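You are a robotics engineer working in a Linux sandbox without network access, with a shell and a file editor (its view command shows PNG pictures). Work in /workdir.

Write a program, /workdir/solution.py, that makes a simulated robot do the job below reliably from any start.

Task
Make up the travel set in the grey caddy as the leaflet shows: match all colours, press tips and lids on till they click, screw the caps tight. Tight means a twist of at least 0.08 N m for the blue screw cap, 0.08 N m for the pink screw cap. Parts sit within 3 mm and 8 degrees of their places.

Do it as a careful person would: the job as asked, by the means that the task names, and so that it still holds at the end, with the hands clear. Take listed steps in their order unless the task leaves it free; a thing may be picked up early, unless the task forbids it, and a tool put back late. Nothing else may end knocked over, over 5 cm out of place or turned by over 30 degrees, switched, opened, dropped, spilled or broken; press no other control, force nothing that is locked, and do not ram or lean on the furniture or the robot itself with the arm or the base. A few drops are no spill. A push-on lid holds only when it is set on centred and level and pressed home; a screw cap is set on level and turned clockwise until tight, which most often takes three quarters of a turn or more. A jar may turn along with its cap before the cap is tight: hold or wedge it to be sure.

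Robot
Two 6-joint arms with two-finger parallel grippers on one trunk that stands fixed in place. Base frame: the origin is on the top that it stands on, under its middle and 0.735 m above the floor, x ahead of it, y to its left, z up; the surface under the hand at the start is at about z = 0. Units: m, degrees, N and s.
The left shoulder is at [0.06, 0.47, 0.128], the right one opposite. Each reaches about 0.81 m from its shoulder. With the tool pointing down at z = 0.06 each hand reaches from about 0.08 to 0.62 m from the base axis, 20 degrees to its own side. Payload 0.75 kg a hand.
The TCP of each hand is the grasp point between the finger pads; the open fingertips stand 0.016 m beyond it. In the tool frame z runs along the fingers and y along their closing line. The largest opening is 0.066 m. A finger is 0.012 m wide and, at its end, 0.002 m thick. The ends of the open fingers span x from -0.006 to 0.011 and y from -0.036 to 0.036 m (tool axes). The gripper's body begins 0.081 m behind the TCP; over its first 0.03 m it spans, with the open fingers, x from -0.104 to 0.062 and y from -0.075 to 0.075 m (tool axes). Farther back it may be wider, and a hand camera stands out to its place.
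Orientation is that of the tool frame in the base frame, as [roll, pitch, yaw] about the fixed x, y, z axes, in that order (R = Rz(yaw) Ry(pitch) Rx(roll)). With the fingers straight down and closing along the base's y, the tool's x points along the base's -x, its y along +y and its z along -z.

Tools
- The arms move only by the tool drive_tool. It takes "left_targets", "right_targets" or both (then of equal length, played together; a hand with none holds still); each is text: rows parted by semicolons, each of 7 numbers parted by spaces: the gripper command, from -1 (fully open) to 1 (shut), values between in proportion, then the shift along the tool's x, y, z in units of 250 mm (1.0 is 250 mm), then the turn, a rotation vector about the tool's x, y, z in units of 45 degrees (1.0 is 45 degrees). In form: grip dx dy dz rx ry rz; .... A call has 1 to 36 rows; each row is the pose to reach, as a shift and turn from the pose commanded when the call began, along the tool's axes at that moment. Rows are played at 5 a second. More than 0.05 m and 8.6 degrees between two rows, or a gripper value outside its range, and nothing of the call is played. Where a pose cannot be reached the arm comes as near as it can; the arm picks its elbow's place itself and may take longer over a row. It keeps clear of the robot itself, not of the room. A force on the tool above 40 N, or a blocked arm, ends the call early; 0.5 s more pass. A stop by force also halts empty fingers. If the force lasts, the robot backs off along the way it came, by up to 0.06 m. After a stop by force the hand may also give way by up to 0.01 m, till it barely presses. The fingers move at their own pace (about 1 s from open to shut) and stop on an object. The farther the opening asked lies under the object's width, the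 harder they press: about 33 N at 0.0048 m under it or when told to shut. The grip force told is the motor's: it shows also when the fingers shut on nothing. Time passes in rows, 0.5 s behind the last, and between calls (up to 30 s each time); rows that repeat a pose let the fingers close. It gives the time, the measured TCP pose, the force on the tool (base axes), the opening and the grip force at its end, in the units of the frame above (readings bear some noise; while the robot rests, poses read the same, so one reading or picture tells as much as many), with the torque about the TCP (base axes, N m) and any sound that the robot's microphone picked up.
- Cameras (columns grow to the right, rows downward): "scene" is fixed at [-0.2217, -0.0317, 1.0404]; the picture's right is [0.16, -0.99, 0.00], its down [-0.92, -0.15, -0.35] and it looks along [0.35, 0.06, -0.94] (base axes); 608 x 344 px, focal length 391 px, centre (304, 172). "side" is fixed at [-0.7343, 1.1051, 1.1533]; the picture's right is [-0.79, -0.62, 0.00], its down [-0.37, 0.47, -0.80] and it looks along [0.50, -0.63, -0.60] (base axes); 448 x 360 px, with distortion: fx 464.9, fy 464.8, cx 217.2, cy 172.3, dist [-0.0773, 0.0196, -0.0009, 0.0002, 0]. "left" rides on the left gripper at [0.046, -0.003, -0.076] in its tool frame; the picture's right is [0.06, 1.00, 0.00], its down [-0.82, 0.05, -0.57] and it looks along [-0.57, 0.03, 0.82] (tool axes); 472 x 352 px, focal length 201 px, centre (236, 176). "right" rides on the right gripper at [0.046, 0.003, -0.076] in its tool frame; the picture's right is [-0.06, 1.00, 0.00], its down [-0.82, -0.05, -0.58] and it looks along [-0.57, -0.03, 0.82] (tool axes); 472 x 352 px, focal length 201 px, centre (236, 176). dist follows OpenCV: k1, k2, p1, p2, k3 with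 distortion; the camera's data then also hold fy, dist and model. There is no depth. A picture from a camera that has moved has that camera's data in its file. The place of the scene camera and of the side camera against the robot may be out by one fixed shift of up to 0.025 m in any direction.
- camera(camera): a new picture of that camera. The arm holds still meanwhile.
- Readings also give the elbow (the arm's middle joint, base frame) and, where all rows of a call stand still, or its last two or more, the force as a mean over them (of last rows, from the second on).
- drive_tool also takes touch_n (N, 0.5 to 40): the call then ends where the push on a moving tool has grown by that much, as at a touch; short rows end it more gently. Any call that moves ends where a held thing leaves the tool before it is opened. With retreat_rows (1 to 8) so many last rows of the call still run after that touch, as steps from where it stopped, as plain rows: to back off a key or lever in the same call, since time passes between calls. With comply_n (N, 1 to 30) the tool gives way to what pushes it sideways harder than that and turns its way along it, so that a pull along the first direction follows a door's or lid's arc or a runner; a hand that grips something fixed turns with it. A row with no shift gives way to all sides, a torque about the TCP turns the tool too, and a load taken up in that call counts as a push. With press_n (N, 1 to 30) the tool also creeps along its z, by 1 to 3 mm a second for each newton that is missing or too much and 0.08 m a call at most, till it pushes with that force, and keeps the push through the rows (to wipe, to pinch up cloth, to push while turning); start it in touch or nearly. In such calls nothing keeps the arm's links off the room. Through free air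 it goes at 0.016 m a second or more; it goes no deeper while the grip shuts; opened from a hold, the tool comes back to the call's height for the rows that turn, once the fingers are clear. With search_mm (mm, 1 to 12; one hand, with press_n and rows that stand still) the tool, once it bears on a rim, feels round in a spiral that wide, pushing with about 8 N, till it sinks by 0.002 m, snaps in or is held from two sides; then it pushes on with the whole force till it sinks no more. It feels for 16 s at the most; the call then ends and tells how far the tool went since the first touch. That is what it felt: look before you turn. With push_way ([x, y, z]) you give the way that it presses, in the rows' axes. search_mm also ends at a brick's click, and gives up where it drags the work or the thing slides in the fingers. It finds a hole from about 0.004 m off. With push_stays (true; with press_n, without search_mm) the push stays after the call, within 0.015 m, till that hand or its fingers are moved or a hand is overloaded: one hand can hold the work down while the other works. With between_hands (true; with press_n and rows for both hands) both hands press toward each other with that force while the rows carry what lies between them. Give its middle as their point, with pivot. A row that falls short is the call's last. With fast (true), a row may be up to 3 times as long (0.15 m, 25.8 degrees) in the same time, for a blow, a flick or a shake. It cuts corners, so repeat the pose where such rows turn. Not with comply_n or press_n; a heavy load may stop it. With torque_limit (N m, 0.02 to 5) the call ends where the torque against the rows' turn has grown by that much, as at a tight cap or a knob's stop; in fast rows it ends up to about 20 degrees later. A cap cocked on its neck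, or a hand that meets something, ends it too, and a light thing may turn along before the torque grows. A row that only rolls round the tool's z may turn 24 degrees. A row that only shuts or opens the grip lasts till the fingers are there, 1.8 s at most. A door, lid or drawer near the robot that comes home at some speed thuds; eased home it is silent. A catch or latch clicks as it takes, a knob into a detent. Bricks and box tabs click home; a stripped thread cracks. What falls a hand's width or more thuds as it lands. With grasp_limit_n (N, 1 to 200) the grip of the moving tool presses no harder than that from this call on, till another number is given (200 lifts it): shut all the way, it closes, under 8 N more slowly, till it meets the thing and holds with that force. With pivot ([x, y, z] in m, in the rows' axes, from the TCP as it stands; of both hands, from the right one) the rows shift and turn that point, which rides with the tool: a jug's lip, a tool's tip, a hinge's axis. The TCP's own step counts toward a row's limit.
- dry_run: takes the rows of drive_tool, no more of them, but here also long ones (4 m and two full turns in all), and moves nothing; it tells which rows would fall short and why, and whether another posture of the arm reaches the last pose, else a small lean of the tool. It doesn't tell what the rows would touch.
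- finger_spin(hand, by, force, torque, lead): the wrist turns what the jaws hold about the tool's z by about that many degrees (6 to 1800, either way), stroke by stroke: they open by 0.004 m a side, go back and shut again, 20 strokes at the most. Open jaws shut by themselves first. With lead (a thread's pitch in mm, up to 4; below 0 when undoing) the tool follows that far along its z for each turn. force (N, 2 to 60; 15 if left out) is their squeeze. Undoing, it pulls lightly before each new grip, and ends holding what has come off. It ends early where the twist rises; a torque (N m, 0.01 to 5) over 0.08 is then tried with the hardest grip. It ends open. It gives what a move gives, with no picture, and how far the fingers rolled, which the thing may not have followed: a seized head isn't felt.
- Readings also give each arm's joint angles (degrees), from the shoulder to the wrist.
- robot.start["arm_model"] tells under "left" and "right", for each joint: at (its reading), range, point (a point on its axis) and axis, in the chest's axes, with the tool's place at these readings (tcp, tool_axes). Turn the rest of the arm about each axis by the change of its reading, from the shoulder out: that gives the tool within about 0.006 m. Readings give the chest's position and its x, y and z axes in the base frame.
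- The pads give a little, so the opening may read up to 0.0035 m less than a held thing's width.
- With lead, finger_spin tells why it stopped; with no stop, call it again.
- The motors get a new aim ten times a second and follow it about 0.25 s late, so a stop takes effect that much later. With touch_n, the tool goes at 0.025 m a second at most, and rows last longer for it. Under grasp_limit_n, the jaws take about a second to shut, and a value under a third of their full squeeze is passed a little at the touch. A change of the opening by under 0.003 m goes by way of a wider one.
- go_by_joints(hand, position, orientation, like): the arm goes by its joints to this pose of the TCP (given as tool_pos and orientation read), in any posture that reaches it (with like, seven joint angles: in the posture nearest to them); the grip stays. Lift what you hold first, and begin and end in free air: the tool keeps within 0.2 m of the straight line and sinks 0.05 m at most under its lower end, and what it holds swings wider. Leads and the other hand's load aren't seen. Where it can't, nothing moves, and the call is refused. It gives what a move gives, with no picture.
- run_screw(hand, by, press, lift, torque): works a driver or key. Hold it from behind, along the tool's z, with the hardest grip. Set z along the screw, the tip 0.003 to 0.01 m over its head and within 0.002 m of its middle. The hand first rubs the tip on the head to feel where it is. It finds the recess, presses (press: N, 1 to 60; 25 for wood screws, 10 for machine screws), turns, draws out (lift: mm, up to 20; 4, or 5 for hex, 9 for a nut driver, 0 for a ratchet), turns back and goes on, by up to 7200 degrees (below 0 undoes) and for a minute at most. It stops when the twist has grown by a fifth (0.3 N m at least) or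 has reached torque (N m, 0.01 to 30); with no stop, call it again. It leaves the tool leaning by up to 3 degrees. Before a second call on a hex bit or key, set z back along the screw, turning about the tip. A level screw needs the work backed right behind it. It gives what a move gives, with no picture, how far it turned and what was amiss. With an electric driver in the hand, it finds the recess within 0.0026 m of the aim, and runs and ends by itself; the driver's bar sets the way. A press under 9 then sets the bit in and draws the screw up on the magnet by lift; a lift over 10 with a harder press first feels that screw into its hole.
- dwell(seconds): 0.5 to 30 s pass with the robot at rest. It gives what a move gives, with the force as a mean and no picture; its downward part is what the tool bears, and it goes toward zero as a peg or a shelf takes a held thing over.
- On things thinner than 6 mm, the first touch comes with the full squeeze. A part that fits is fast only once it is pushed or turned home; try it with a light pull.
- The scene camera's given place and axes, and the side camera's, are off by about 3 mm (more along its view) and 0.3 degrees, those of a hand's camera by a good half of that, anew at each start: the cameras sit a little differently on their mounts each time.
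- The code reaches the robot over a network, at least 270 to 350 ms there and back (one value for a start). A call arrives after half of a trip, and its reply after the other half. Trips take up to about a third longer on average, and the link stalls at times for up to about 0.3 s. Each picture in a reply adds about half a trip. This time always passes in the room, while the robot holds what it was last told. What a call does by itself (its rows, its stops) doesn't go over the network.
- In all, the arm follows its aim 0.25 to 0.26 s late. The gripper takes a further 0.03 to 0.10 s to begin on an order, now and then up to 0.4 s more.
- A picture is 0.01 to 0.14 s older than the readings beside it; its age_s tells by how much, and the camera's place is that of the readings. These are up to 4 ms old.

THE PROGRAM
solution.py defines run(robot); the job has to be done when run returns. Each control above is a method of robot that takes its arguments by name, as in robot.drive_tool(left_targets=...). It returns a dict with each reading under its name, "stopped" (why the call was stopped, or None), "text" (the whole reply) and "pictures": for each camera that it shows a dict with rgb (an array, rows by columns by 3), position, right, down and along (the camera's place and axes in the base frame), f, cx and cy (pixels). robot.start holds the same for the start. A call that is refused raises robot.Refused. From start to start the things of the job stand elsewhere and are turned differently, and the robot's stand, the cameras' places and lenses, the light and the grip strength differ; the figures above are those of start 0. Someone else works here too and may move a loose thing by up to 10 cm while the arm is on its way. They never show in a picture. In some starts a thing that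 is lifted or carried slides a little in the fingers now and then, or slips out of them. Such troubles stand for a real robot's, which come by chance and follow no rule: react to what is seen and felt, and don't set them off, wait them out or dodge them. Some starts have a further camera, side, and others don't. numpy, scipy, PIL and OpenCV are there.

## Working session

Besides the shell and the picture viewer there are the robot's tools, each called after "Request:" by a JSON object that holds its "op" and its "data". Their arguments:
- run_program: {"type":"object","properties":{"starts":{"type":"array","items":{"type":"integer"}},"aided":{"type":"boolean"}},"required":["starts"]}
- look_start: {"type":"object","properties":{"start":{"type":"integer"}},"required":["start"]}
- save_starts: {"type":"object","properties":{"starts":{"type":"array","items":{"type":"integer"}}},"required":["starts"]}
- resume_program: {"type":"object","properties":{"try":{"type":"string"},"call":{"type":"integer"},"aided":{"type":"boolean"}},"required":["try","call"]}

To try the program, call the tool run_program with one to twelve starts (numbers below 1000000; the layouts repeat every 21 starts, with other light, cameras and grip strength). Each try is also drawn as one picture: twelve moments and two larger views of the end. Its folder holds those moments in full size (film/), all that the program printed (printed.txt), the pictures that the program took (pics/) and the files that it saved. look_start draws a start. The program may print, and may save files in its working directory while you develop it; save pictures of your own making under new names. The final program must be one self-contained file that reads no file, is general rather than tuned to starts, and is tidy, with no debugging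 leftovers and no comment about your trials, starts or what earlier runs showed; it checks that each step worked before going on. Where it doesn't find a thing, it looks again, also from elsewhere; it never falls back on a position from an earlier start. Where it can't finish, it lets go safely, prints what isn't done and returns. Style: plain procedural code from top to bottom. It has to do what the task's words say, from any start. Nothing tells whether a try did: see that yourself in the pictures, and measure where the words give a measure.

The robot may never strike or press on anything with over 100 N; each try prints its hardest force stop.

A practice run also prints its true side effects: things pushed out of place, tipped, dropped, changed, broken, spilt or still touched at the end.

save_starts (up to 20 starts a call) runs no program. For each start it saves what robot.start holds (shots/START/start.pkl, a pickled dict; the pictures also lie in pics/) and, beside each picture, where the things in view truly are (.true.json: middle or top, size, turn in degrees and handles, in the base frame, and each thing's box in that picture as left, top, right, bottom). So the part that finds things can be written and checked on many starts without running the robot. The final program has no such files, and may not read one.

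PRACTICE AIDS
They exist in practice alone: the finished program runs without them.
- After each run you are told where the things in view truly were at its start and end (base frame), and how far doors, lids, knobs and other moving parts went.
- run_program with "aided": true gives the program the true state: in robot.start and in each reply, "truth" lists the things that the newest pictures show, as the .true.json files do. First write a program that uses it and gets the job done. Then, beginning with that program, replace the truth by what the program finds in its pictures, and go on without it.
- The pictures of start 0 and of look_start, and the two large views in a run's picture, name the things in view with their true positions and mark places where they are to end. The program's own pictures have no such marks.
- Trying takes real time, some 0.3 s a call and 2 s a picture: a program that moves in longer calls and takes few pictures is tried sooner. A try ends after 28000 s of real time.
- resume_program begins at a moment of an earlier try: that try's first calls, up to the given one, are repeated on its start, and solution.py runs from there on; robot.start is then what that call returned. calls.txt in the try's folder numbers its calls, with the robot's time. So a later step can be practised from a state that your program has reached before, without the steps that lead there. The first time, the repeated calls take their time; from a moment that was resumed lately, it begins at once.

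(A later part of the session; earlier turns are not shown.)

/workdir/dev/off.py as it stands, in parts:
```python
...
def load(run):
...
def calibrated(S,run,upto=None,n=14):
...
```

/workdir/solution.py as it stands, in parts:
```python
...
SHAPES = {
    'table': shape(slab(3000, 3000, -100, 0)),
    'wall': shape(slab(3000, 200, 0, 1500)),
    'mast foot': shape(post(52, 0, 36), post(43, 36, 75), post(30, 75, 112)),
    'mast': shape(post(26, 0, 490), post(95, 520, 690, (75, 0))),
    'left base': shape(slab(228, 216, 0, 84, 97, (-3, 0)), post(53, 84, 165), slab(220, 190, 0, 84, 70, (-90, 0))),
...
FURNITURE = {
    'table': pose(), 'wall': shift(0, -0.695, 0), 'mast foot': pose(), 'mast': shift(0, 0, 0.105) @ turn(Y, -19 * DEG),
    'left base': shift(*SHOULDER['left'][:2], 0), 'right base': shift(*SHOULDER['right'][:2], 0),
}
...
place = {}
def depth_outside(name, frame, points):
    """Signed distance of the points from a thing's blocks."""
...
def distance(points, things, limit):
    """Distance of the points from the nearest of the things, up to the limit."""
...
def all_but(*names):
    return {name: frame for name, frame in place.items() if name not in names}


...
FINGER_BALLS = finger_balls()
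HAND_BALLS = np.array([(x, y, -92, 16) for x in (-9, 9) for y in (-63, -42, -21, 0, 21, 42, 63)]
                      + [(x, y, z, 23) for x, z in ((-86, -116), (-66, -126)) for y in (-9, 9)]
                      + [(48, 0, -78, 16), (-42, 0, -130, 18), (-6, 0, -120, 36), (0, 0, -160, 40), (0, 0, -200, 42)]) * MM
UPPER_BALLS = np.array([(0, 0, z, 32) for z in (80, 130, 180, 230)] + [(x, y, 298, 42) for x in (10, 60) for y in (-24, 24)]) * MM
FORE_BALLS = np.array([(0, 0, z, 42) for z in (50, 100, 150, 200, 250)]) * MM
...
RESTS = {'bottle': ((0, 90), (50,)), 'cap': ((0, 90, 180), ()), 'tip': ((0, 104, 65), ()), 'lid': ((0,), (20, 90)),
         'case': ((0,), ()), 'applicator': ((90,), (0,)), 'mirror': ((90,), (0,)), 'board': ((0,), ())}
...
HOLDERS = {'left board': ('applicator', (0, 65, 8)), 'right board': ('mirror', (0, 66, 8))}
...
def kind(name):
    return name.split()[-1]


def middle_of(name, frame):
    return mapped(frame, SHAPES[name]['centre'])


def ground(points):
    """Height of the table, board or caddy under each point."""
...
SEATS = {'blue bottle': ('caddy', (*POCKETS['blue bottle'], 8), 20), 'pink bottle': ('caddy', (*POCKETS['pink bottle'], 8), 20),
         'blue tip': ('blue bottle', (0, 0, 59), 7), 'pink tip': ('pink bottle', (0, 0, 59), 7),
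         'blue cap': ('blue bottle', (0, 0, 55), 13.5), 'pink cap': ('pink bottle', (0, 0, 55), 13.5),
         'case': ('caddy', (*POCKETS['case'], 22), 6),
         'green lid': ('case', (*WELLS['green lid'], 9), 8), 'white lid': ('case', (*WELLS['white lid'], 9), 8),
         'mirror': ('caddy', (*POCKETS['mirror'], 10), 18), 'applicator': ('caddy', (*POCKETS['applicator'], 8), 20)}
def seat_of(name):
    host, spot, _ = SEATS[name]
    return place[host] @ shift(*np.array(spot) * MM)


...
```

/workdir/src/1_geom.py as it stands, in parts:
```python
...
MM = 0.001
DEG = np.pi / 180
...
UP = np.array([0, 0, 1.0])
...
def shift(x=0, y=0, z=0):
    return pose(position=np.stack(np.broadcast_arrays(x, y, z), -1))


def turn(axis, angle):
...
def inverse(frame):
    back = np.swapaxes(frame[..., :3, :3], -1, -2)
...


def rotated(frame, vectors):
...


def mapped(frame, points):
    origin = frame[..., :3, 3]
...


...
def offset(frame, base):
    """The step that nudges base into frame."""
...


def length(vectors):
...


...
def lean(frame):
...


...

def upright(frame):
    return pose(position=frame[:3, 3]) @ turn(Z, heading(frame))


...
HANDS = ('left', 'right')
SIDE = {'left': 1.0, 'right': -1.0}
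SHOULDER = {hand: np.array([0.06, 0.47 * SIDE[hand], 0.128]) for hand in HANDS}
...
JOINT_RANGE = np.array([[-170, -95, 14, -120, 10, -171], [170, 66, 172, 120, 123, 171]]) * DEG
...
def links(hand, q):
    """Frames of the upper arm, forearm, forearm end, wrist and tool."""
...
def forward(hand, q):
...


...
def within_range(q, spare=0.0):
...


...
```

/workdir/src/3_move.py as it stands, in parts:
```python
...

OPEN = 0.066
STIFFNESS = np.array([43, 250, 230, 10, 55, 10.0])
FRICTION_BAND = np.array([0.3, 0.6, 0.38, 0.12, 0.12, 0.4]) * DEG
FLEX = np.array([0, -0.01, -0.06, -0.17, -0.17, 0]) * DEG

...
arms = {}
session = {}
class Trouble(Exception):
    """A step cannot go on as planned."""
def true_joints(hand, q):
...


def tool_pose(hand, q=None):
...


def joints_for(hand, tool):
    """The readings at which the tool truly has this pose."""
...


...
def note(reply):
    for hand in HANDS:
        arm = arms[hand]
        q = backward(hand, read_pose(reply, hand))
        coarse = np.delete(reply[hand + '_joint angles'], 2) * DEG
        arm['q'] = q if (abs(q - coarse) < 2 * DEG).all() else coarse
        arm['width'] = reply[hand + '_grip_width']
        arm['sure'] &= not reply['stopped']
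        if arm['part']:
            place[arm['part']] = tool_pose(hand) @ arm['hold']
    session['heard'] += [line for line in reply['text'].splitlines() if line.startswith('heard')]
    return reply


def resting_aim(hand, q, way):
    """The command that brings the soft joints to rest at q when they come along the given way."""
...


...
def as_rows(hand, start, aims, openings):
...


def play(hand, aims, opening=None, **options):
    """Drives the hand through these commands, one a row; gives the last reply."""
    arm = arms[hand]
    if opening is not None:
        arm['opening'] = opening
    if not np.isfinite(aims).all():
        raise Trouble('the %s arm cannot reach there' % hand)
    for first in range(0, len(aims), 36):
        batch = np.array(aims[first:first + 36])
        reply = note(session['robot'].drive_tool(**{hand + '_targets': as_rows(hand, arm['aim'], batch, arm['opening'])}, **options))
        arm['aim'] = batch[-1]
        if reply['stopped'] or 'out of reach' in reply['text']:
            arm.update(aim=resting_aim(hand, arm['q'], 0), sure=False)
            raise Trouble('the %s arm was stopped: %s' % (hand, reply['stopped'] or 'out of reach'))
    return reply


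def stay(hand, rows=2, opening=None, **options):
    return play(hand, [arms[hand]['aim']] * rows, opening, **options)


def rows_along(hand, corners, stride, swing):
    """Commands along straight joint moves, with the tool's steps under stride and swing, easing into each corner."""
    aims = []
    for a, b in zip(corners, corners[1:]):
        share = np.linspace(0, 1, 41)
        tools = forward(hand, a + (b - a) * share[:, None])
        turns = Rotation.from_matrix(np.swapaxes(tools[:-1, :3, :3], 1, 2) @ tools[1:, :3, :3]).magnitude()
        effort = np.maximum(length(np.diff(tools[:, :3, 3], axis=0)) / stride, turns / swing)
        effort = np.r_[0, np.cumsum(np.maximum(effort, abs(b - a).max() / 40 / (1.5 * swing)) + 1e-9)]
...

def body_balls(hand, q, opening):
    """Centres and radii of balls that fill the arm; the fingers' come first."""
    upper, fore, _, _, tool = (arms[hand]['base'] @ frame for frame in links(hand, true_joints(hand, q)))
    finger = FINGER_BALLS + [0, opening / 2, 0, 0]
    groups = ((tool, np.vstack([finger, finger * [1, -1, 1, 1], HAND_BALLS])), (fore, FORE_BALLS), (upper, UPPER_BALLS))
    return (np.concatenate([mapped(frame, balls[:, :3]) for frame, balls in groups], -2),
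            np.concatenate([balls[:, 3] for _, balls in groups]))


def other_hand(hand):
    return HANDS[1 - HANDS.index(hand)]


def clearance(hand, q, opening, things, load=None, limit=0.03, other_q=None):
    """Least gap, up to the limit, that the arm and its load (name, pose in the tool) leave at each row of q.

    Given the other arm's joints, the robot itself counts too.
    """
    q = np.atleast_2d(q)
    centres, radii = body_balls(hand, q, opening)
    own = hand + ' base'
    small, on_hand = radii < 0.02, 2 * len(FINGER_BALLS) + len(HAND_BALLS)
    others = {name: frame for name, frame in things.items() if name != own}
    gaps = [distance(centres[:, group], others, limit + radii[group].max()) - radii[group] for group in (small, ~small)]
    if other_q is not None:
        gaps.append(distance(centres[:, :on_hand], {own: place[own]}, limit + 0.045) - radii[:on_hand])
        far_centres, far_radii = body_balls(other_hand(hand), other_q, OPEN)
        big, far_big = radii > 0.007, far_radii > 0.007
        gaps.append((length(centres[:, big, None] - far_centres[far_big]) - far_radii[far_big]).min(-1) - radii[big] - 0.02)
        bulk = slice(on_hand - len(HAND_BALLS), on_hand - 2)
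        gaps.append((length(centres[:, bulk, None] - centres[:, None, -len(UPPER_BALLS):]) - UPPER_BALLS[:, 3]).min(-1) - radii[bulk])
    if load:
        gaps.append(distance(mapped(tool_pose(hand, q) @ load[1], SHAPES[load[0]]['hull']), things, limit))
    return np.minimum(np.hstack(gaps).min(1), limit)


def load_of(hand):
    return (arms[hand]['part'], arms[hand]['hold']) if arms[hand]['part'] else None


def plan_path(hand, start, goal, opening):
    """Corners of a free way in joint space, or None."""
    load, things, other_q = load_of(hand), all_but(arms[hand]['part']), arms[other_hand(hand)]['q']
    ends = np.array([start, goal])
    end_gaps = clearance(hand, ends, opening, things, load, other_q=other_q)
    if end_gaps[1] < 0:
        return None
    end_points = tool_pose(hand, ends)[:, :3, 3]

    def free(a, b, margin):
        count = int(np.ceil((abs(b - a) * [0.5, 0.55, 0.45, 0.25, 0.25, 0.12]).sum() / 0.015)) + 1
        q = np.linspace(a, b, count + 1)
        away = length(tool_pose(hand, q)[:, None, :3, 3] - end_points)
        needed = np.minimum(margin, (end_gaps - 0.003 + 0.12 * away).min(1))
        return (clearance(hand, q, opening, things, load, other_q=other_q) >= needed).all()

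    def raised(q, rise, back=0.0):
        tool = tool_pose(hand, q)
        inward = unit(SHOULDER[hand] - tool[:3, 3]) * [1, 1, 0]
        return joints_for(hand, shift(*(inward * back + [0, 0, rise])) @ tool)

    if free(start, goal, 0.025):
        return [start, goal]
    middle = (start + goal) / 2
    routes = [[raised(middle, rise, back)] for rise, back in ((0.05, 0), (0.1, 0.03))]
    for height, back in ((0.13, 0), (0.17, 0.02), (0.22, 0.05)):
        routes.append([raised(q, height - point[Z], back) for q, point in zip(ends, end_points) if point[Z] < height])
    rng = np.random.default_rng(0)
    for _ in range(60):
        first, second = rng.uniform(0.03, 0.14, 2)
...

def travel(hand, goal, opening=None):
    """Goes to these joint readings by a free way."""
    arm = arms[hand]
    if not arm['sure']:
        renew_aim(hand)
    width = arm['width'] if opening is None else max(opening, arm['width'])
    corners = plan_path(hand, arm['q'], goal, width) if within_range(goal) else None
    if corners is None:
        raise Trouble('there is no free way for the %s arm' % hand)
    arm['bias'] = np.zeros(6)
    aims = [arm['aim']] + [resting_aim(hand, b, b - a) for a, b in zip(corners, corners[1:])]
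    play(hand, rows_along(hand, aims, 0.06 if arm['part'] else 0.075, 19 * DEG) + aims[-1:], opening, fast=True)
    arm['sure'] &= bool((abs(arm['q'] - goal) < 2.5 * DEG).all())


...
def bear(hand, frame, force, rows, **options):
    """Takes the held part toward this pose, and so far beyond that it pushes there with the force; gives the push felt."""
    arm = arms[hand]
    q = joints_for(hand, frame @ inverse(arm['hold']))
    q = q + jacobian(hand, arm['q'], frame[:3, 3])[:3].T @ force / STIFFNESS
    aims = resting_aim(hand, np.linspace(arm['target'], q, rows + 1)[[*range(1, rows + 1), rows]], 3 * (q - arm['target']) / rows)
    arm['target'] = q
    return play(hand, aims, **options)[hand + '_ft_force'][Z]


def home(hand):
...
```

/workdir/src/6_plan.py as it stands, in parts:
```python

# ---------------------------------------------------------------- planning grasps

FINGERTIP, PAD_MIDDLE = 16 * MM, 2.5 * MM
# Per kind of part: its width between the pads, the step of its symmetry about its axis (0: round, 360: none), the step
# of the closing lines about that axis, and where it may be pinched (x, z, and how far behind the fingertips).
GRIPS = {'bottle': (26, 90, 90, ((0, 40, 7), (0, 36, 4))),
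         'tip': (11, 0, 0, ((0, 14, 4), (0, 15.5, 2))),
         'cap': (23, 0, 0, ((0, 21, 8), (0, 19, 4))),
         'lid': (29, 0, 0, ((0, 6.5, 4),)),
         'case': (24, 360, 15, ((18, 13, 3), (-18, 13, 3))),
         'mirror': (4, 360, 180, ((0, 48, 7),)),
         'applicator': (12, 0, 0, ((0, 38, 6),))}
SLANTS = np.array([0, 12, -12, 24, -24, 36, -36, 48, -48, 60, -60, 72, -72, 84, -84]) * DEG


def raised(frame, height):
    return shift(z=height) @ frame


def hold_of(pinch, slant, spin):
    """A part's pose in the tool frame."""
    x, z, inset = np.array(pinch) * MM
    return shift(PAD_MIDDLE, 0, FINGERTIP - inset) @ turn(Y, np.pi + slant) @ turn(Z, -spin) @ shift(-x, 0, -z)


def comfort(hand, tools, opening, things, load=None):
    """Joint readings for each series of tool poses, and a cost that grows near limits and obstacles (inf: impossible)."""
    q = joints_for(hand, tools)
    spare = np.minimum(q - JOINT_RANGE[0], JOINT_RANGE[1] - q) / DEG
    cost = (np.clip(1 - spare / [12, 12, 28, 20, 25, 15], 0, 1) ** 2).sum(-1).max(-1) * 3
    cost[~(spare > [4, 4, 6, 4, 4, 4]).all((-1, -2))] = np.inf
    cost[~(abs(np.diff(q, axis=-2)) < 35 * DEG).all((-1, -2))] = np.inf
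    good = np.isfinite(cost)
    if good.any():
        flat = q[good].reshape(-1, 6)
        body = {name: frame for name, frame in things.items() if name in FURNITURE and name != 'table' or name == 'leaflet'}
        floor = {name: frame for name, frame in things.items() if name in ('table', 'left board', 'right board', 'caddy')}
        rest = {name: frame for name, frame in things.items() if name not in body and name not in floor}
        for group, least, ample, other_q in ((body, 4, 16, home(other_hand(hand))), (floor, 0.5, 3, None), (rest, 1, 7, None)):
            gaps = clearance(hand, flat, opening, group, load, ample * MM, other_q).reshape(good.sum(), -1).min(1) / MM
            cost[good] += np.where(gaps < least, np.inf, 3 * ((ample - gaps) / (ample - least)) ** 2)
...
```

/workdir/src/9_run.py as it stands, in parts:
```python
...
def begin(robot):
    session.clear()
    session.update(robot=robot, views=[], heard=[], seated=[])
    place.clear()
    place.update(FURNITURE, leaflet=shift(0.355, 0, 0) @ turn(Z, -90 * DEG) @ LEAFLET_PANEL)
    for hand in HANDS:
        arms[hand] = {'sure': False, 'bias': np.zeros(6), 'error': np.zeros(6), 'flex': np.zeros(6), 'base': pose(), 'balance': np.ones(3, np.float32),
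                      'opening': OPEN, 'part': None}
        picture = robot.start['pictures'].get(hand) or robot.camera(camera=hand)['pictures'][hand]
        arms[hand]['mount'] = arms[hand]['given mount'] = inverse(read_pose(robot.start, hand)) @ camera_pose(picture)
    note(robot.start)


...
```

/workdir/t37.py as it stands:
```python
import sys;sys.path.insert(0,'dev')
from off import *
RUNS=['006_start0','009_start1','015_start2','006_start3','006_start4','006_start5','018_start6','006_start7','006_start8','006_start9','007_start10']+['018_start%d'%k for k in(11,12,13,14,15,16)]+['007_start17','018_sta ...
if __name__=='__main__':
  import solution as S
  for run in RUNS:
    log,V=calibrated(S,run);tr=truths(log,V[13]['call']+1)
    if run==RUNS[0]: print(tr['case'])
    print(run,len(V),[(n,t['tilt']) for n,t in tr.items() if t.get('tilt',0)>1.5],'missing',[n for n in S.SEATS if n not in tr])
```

```bash
cd /workdir && cp -r src /tmp/src_bak1 && python - <<'E'
s=open('src/3_move.py').read()
a=s.index("def play(");b=s.index("def stay(")
s=s[:a]+'''def play(hand, aims, opening=None, **options):
    """Drives the hand through these commands, one a row where the steps allow it; gives the last reply."""
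    arm = arms[hand]
    if opening is not None:
        arm['opening'] = opening
    if not within_range(np.array(aims), -2 * DEG).all() or abs(np.diff([arm['aim'], *aims], axis=0)).max() > 60 * DEG:
        raise Trouble('the %s arm cannot reach there' % hand)
    stride, swing = (0.13, 24 * DEG) if options.get('fast') else (0.04, 8.2 * DEG)
    rows = []
    for last, aim in zip([arm['aim'], *aims], aims):
        step = offset(forward(hand, aim), forward(hand, last))
        rows += list(np.linspace(last, aim, 2 + int(max(length(step[:3]) / stride, length(step[3:]) / swing)))[1:])
    for first in range(0, len(rows), 36):
        batch = np.array(rows[first:first + 36])
        try:
            reply = note(session['robot'].drive_tool(**{hand + '_targets': as_rows(hand, arm['aim'], batch, arm['opening'])}, **options))
        except session['robot'].Refused as refusal:
            raise Trouble('the %s arm refused a move: %s' % (hand, refusal))
        arm['aim'] = batch[-1]
        if reply['stopped'] and 'torque_limit' in options:
            arm['aim'] = arm['target'] = arm['q']
            break
        if reply['stopped'] or 'out of reach' in reply['text']:
            arm.update(aim=resting_aim(hand, arm['q'], 0), sure=False)
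            raise Trouble('the %s arm was stopped: %s' % (hand, reply['stopped'] or 'out of reach'))
    return reply


'''+s[b:]
a=s.index("def body_balls(");b=s.index("def load_of(")
s=s[:a]+'''def body_balls(hand, q, opening):
    """Centres and radii of balls that fill the arm at these joint angles; the fingers' come first."""
    upper, fore, _, _, tool = links(hand, q)
    finger = FINGER_BALLS + [0, opening / 2, 0, 0]
    groups = ((tool, np.vstack([finger, finger * [1, -1, 1, 1], HAND_BALLS])), (fore, FORE_BALLS), (upper, UPPER_BALLS))
    return (np.concatenate([mapped(frame, balls[:, :3]) for frame, balls in groups], -2),
            np.concatenate([balls[:, 3] for _, balls in groups]))


def other_hand(hand):
    return HANDS[1 - HANDS.index(hand)]


def clearance(hand, q, opening, things, load=None, limit=0.03):
    """Least gap, up to the limit, that the arm and its load (name, pose in the tool) leave to the things at each row of q."""
    q = np.atleast_2d(q)
    centres, radii = body_balls(hand, true_joints(hand, q), opening)
    centres, small = centres + arms[hand]['base'][:3, 3], radii < 0.02
    others = {name: frame for name, frame in things.items() if name != hand + ' base'}
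    gaps = [distance(centres[:, group], others, limit + radii[group].max()) - radii[group] for group in (small, ~small)]
    if load:
        gaps.append(distance(mapped(tool_pose(hand, q) @ load[1], SHAPES[load[0]]['hull']), others, limit))
    return np.minimum(np.hstack(gaps).min(1), limit)


def self_clearance(hand, q, opening, other_q, limit=0.03):
    """The same for the arm's own base and upper arm and for the other arm, which the robot shuns by its own readings."""
    centres, radii = body_balls(hand, np.atleast_2d(q), opening)
    far_centres, far_radii = body_balls(other_hand(hand), other_q, OPEN)
    own, on_hand = hand + ' base', 2 * len(FINGER_BALLS) + len(HAND_BALLS)
    big, far_big, bulk = radii > 0.007, far_radii > 0.007, slice(on_hand - len(HAND_BALLS), on_hand - 2)
    gaps = [distance(centres[:, :on_hand], {own: place[own]}, limit + 0.045) - radii[:on_hand] + 0.008,
            (length(centres[:, big, None] - far_centres[far_big]) - far_radii[far_big]).min(-1) - radii[big] - 0.02,
            (length(centres[:, bulk, None] - centres[:, None, -len(UPPER_BALLS):]) - UPPER_BALLS[:, 3]).min(-1) - radii[bulk]]
    return np.minimum(np.hstack(gaps).min(1), limit)


'''+s[b:]
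s=s.replace('''    ends = np.array([start, goal])
    end_gaps = clearance(hand, ends, opening, things, load, other_q=other_q)
    if end_gaps[1] < 0:
        return None
    end_points = tool_pose(hand, ends)[:, :3, 3]

    def free(a, b, margin):
        count = int(np.ceil((abs(b - a) * [0.5, 0.55, 0.45, 0.25, 0.25, 0.12]).sum() / 0.015)) + 1
        q = np.linspace(a, b, count + 1)
        away = length(tool_pose(hand, q)[:, None, :3, 3] - end_points)
        needed = np.minimum(margin, (end_gaps - 0.003 + 0.12 * away).min(1))
        return (clearance(hand, q, opening, things, load, other_q=other_q) >= needed).all()
''','''    ends = np.array([start, goal])
    end_points = tool_pose(hand, ends)[:, :3, 3]

    def gaps(q):
        return np.array([clearance(hand, q, opening, things, load), self_clearance(hand, q, opening, other_q),
                         clearance(hand, q, opening, {'table': shift(z=SAFE_HEIGHT - 0.03)}, load)])

    end_gaps = gaps(ends)
    if end_gaps[:2, 1].min() < 0:
        return None

    def free(a, b, margin):
        count = int(np.ceil((abs(b - a) * [0.5, 0.55, 0.45, 0.25, 0.25, 0.12]).sum() / 0.015)) + 1
        q = np.linspace(a, b, count + 1)
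        away = length(tool_pose(hand, q)[:, None, :3, 3] - end_points)
        return (gaps(q) >= np.minimum(margin, (end_gaps[:, None] - 0.003 + 0.12 * away).min(-1))).all()
''')
s=s.replace("OPEN = 0.066\n","OPEN = 0.066\n# The fingers and what they hold cross the table above this height, clear of any part.\nSAFE_HEIGHT = 0.105\n")
s=s.replace('''    def raised(q, rise, back=0.0):''','''    def lifted(q, rise, back=0.0):''')
a=s.index("    if free(start, goal, 0.025)");b=s.index("def travel(")
s=s[:a]+s[a:b].replace("raised(","lifted(")+s[b:]
s=s.replace("""and so far beyond that it pushes there with the force; gives the push felt.\"\"\"""","""and so far beyond that it pushes there with the force; gives the reply.\"\"\"""")
s=s.replace("    return play(hand, aims, **options)[hand + '_ft_force'][Z]","    return play(hand, aims, **options)")
s=s.replace("""        arm['width'] = reply[hand + '_grip_width']
""","""        arm['width'], arm['push'] = reply[hand + '_grip_width'], reply[hand + '_ft_force'][Z]
""")
s+='''

def park(hand):
    if length(tool_pose(hand)[:3, 3] - tool_pose(hand, home(hand))[:3, 3]) > 0.03:
        travel(hand, home(hand))
'''
open('src/3_move.py','w').write(s)

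s=open('src/1_geom.py').read()
s=s.replace('''def upright(frame):''','''def raised(frame, height):
    return shift(z=height) @ frame


def upright(frame):''')
open('src/1_geom.py','w').write(s)

open('src/6_plan.py','w').write('''

# ---------------------------------------------------------------- planning grasps

FINGERTIP, PAD_MIDDLE = 16 * MM, 2.5 * MM
# Per kind of part: its width between the pads, the step of its symmetry about its axis (0: round, 360: none), the step
# of the closing lines about that axis, and where it may be pinched (x, z, and how far behind the fingertips).
GRIPS = {'bottle': (26, 90, 90, ((0, 38, 7), (0, 34, 4))),
         'tip': (11, 0, 0, ((0, 15.5, 3), (0, 17, 2))),
         'cap': (23, 0, 0, ((0, 21, 8), (0, 19, 4))),
         'lid': (29, 0, 0, ((0, 6.5, 4),)),
         'case': (24, 360, 15, ((18, 13, 3), (-18, 13, 3))),
         'mirror': (4, 360, 180, ((0, 33, 7), (0, 45, 7))),
         'applicator': (12, 0, 0, ((0, 36, 6),))}
SLANTS = np.arange(-168, 169, 12) * DEG


def hold_of(pinch, slant, spin):
    """A part's pose in the tool frame."""
    x, z, inset = np.array(pinch) * MM
    return shift(PAD_MIDDLE, 0, FINGERTIP - inset) @ turn(Y, np.pi + slant) @ turn(Z, -spin) @ shift(-x, 0, -z)


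def comfort(hand, tools, opening, things, leeway=0.0):
    """For each series of tool poses, a cost that grows near limits and obstacles (inf: impossible)."""
    q = joints_for(hand, tools)
    spare = np.minimum(q - JOINT_RANGE[0], JOINT_RANGE[1] - q) / DEG
    cost = (np.clip(1 - spare / [12, 12, 28, 20, 25, 15], 0, 1) ** 2).sum(-1).max(-1) * 3
    cost[~(spare + leeway > [4, 4, 6, 4, 4, 4]).all((-1, -2))] = np.inf
    cost[~(abs(np.diff(q, axis=-2)) < 35 * DEG).all((-1, -2))] = np.inf
    body = {name: frame for name, frame in things.items() if name in FURNITURE and name != 'table' or name == 'leaflet'}
    floor = {name: frame for name, frame in things.items() if name in ('table', 'caddy', *HOLDERS)}
    rest = {name: frame for name, frame in things.items() if name not in body and name not in floor}
    for group, least, ample in ((floor, -0.3, 2.5), (rest, 1, 7), (body, 3, 16), (None, 0, 18)):
        good = np.isfinite(cost)
        if good.any():
            flat = q[good].reshape(-1, 6)
            if group is None:
                gaps = self_clearance(hand, flat, opening, home(other_hand(hand)), ample * MM)
            else:
                gaps = clearance(hand, flat, opening, group, None, ample * MM)
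            gaps = gaps.reshape(good.sum(), -1).min(1) / MM
            cost[good] += np.where(gaps + leeway < least, np.inf, 3 * ((ample - gaps) / (ample - least)) ** 2)
    return cost


def cheapest(hand, tools, openings, things):
    """Cost of each series of tool poses with the best of the openings (each with its own cost), and that opening."""
    costs = np.array([comfort(hand, tools, opening, things) + extra for opening, extra in openings])
    return costs.min(0), np.array(openings)[costs.argmin(0), 0]


def approach(grasp):
    """Tool poses on the way to a grasp, from the last look on, and up again."""
    return np.stack([grasp @ shift(z=-0.04), grasp @ shift(z=-0.018), grasp, raised(grasp, 0.025), raised(grasp, 0.06)], -3)


def grasps_of(name, frame, hand, things):
    """The ways in which the hand can take a part that lies so."""
    width, _, spin_step, pinches = GRIPS[kind(name)]
    width, spins = width * MM, np.arange(0, 360, spin_step or 15) * DEG
    finger = FINGER_BALLS + [0, width / 2, 0, 0]
    balls = np.vstack([finger, finger * [1, -1, 1, 1], HAND_BALLS])
    grasps = []
    for rank, pinch in enumerate(pinches):
        holds = hold_of(pinch, SLANTS[:, None], spins)
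        tools = frame @ inverse(holds)
        fits = (tools[..., Z, Z] < -0.45) & (abs(tools[..., Z, Y]) < 0.4)
        fits[fits] = (depth_outside(name, holds[fits], balls[:, :3]) - balls[:, 3]).min(-1) > -0.6 * MM
        tools = tools[fits]
        costs, openings = cheapest(hand, approach(tools), ((width + 0.018, 0), (width + 0.011, 0.6), (width + 0.006, 1.8)), things)
        costs += (lean(tools @ turn(X, np.pi)) / (40 * DEG)) ** 2 + (tools[:, Z, Y] / 0.2) ** 2 + 0.3 * rank
        for failed_name, failed_tool in session['failed']:
            near = length((tools - failed_tool)[:, :3].reshape(-1, 12) * ([1, 1, 1, 30] * 3))
            costs += 3 * (failed_name == name) * np.exp(-(near / 0.7) ** 2)
        for cost, opening, slant, spin in zip(costs, openings, *np.nonzero(fits)):
            if np.isfinite(cost):
                grasps.append({'cost': cost, 'hand': hand, 'pinch': pinch, 'slant': SLANTS[slant], 'spin': spins[spin], 'opening': opening})
    return grasps


def best_plan(name, grasps, goal, depth, things):
    """The best of the grasps for setting the part down at the goal, coming from depth above it; None if none will do."""
    width, symmetry = GRIPS[kind(name)][:2]
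    width, step = width * MM, (symmetry or 15) * DEG
    known, best = {}, None
    for grasp in sorted(grasps, key=lambda grasp: grasp['cost']):
        cost = grasp['cost'] + ((grasp['slant'] - 4 * DEG) / (45 * DEG)) ** 2 * (depth > 0)
        if best and cost >= best['cost'] or depth > 0 and abs(grasp['slant']) > 90 * DEG:
            continue
        spin = (grasp['spin'] + 1e-6) % step
        key = grasp['hand'], grasp['pinch'], grasp['slant'], round(spin, 3)
        if key not in known:
            turns = np.arange(0, 359 * DEG, step)
            tools = goal @ turn(Z, turns) @ inverse(hold_of(grasp['pinch'], grasp['slant'], spin))
            series = np.stack([raised(tools, height) for height in (0, depth / 2 + 0.01, depth + 0.025, depth + 0.06)], 1)
            costs, releases = cheapest(grasp['hand'], series, ((width + 0.01, 0), (width + 0.005, 0.5)), things)
            costs += (tools[:, Z, Y] / 0.2) ** 2 + (depth == 0) * (lean(tools @ turn(X, np.pi)) / (40 * DEG)) ** 2
            known[key] = costs.min(), releases[costs.argmin()], turns[costs.argmin()]
        extra, release, turned = known[key]
        if cost + extra < (best['cost'] if best else np.inf):
            best = {**grasp, 'cost': cost + extra, 'release': release, 'turn': turned + spin - grasp['spin']}
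    return best


def free_spots(name, hand):
    """Open, level places that the hand reaches with ease; the best first."""
    grid = np.mgrid[0.0:0.44:0.02, 0.08:0.44:0.02, 0:1].reshape(3, -1).T * [1, SIDE[hand], 1]
    around = ground(grid[:, None] + rotated(turn(Z, np.arange(0, 360, 30) * DEG), [0.045, 0, 0]))
    grid[:, Z] = around.max(1)
    room = distance(grid + 0.012 * UP, all_but(name, 'table', *HOLDERS), 0.1)
    level = (np.ptp(around, axis=1) == 0) & (distance(grid + 0.004 * UP, all_but(name, 'table'), 0.01) > 0.003)
    for board in HOLDERS:
        if board in place:
            posts = mapped(place[board], np.c_[SHAPES[board]['blocks'][1:, :2], np.zeros(3)])
            level &= length((grid[:, None] - posts)[..., :2]).min(1) > 0.05
    merit = room - 0.4 * abs(length((grid - SHOULDER[hand])[:, :2]) - 0.3) - ~level
    spots = []
    for k in np.argsort(-merit):
        if len(spots) < 2 and level[k] and room[k] > 0.04 and all(length(grid[k] - spot) > 0.08 for spot in spots):
            spots.append(grid[k])
    return spots


def resting_poses(name, spot):
    """The ways in which a part can be left on this spot."""
    frames = []
    for tilt in RESTS[kind(name)][0][:2]:
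        span = 360 if tilt or name == 'case' else 1
        frames += list(turn(Z, np.arange(0, span, 40) * DEG) @ turn(Y, tilt * DEG) @ shift(*-SHAPES[name]['centre']))
    return [shift(*spot) @ raised(frame, -mapped(frame, SHAPES[name]['hull'])[:, Z].min()) for frame in frames]


def plan_for(name, aside=False):
    """How to bring the part to its seat or, where that is awkward, first to a better place (its 'stop'); None if there is no way."""
    if not GRIPS[kind(name)][1]:
        axis = place[name][:3, Z]
        place[name] = shift(*place[name][:3, 3]) @ turn(Z, np.arctan2(axis[Y], axis[X])) @ turn(Y, lean(place[name]))
    things, seat, depth = all_but(name), seat_of(name), SEATS[name][2] * MM
    grasps = {hand: grasps_of(name, place[name], hand, things) for hand in HANDS}
    best = None if aside else best_plan(name, grasps['left'] + grasps['right'], seat, depth, things)
    for hand in sorted(HANDS, key=lambda hand: -SIDE[hand] * place[name][Y, 3]):
        if not grasps[hand] or best and best['cost'] < min(grasp['cost'] for grasp in grasps[hand]) + DETOUR:
            continue
        for stop in (stop for spot in free_spots(name, hand) for stop in resting_poses(name, spot)):
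            first = best_plan(name, grasps[hand], stop, 0, things)
            if not first or best and first['cost'] + DETOUR > best['cost']:
                continue
            second = {'cost': 0} if aside else best_plan(name, grasps_of(name, stop, hand, things), seat, depth, things)
            cost = first['cost'] + DETOUR + (second['cost'] if second else 30)
            if not best or cost < best['cost']:
                best = {**first, 'cost': cost, 'stop': stop, 'parts': (first['cost'], second and second['cost'])}
    return best
''')
s=open('src/6_plan.py').read()
s=s.replace("SLANTS = np.arange(-168, 169, 12) * DEG\n","SLANTS = np.arange(-168, 169, 12) * DEG\n# What it costs to set a part down on the way and take it anew.\nDETOUR = 1.0\n")
open('src/6_plan.py','w').write(s)
s=open('src/9_run.py').read()
s=s.replace("heard=[], seated=[])","heard=[], seated=[], failed=[])")
open('src/9_run.py','w').write(s)
E
./build.sh dev/rec.py && cat > t44.py <<'E'
from t37 import *
import solution as S
S.dbg=lambda *a:0
STEPS=(('blue bottle','pink bottle'),('blue tip','pink tip'),('blue cap','pink cap'),('case',),('green lid','white lid'),('mirror',),('applicator',))
for k in map(int,sys.argv[1:]):
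    log,V=calibrated(S,RUNS[k],40);S.place.update(pickle.load(open('v/place_%d.pkl'%k,'rb')));out=[];t0=time.time()
    for st in STEPS:
        for n in st:
          for leg in range(3):
            t1=time.time();P=S.plan_for(n)
            c=S.middle_of(n,S.place[n])*1000;tl=S.lean(S.place[n])/S.DEG
            if not P: out.append('\n    NO PLAN %s (%d,%d) tilt %d'%(n,c[0],c[1],tl));break
            elif P['cost']>5 or tl>30 or 'stop' in P or leg: out.append('\n    %s (%d,%d) tilt %d: %s cost %.1f slant %d %s %.0fs'%(n,c[0],c[1],tl,P['hand'],P['cost'],round(P['slant']/S.DEG),
                'via %s tilt %d %s'%((P['stop'][:2,3]*1000).round(),round(S.lean(P['stop'])/S.DEG),np.array(P['parts'],float)) if 'stop' in P else '',time.time()-t1))
            if 'stop' not in P: break
            S.place[n]=P['stop']
          S.place[n]=S.seat_of(n)
    print(k,'%.0fs'%(time.time()-t0),''.join(out))
E
(python t44.py 0 1 2 3 4 5 6 7 8 9 > v/o1.txt 2>&1 & python t44.py 10 11 12 13 14 15 16 17 18 19 > v/o2.txt 2>&1; wait; cat v/o1.txt v/o2.txt | grep .)
```

```text
1594 solution.py
0 14s 
1 11s 
    white lid (-5,-349) tilt 0: right cost 5.1 slant -24  2s
2 11s 
    white lid (-11,-106) tilt 45: left cost 3.3 slant 0  3s
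3 10s 
4 14s 
    blue bottle (246,329) tilt 90: left cost 3.3 slant 48  4s
5 30s 
    blue tip (235,40) tilt 103: left cost 4.2 slant 84  7s
    blue cap (184,55) tilt 89: left cost 3.0 slant 72  10s
6 26s 
    blue bottle (42,237) tilt 89: left cost 2.1 slant 60  3s
    pink bottle (-34,334) tilt 92: left cost 4.0 slant 96 via [335. 399.] tilt 90 [0.99 2.06] 4s
    pink bottle (360,420) tilt 90: left cost 2.1 slant 48  4s
7 18s 
    NO PLAN blue tip (190,47) tilt 104
    pink cap (269,245) tilt 89: left cost 2.2 slant 60  7s
8 10s 
9 13s 
    blue tip (17,212) tilt 104: left cost 4.1 slant 84  3s
10 32s 
    blue bottle (65,170) tilt 89: left cost 3.1 slant -84 via [315. 339.] tilt 90 [0.05 2.06] 7s
    blue bottle (340,360) tilt 90: left cost 2.1 slant 48  4s
    blue cap (261,251) tilt 89: left cost 2.6 slant 72  5s
    pink cap (4,244) tilt 89: left cost 2.1 slant 60  6s
    white lid (51,-329) tilt 0: right cost 4.4 slant -24 via [ 320. -320.] tilt 0 [1.78 1.61] 1s
    white lid (320,-320) tilt 0: right cost 1.6 slant 0  2s
11 10s 
12 21s 
    pink bottle (143,53) tilt 50: left cost 2.5 slant 48 via [320. 320.] tilt 0 [1.45 0.01] 7s
    pink bottle (320,320) tilt 0: left cost 0.0 slant 0  0s
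    blue tip (241,177) tilt 104: left cost 5.6 slant -108 via [308. 320.] tilt 104 [0.32 4.26] 2s
    blue tip (320,320) tilt 104: left cost 4.3 slant 84  3s
13 28s 
    blue bottle (274,224) tilt 47: left cost 3.4 slant -48 via [340. 360.] tilt 0 [2.38 0.01] 5s
    blue bottle (340,360) tilt 0: left cost 0.0 slant 0  0s
    blue tip (9,252) tilt 104: left cost 3.5 slant 72  4s
14 17s 
    blue tip (274,249) tilt 104: left cost 5.6 slant -108 via [308. 320.] tilt 104 [0.15 4.48] 3s
    blue tip (320,320) tilt 104: left cost 4.5 slant 72  3s
15 28s 
    pink tip (272,282) tilt 103: left cost 5.2 slant 60  4s
    pink cap (268,236) tilt 89: left cost 3.2 slant -84 via [ 14. 185.] tilt 90 [0.04 2.12] 8s
    pink cap (0,180) tilt 90: left cost 2.1 slant 48  8s
16 10s 
17 19s 
    blue bottle (-9,277) tilt 89: left cost 2.3 slant 48  4s
    blue tip (180,57) tilt 104: left cost 7.0 slant 120 via [331. 353.] tilt 104 [1.65 4.33] 3s
    blue tip (340,360) tilt 104: left cost 4.3 slant 84  3s
18 10s 
    NO PLAN pink tip (264,98) tilt 103
19 41s 
    blue cap (138,298) tilt 89: left cost 2.1 slant 48  5s
    pink cap (135,57) tilt 90: right cost 3.1 slant 96 via [ 348. -410.] tilt 90 [0.04 2.08] 11s
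    pink cap (360,-420) tilt 90: right cost 2.1 slant 48  6s
```

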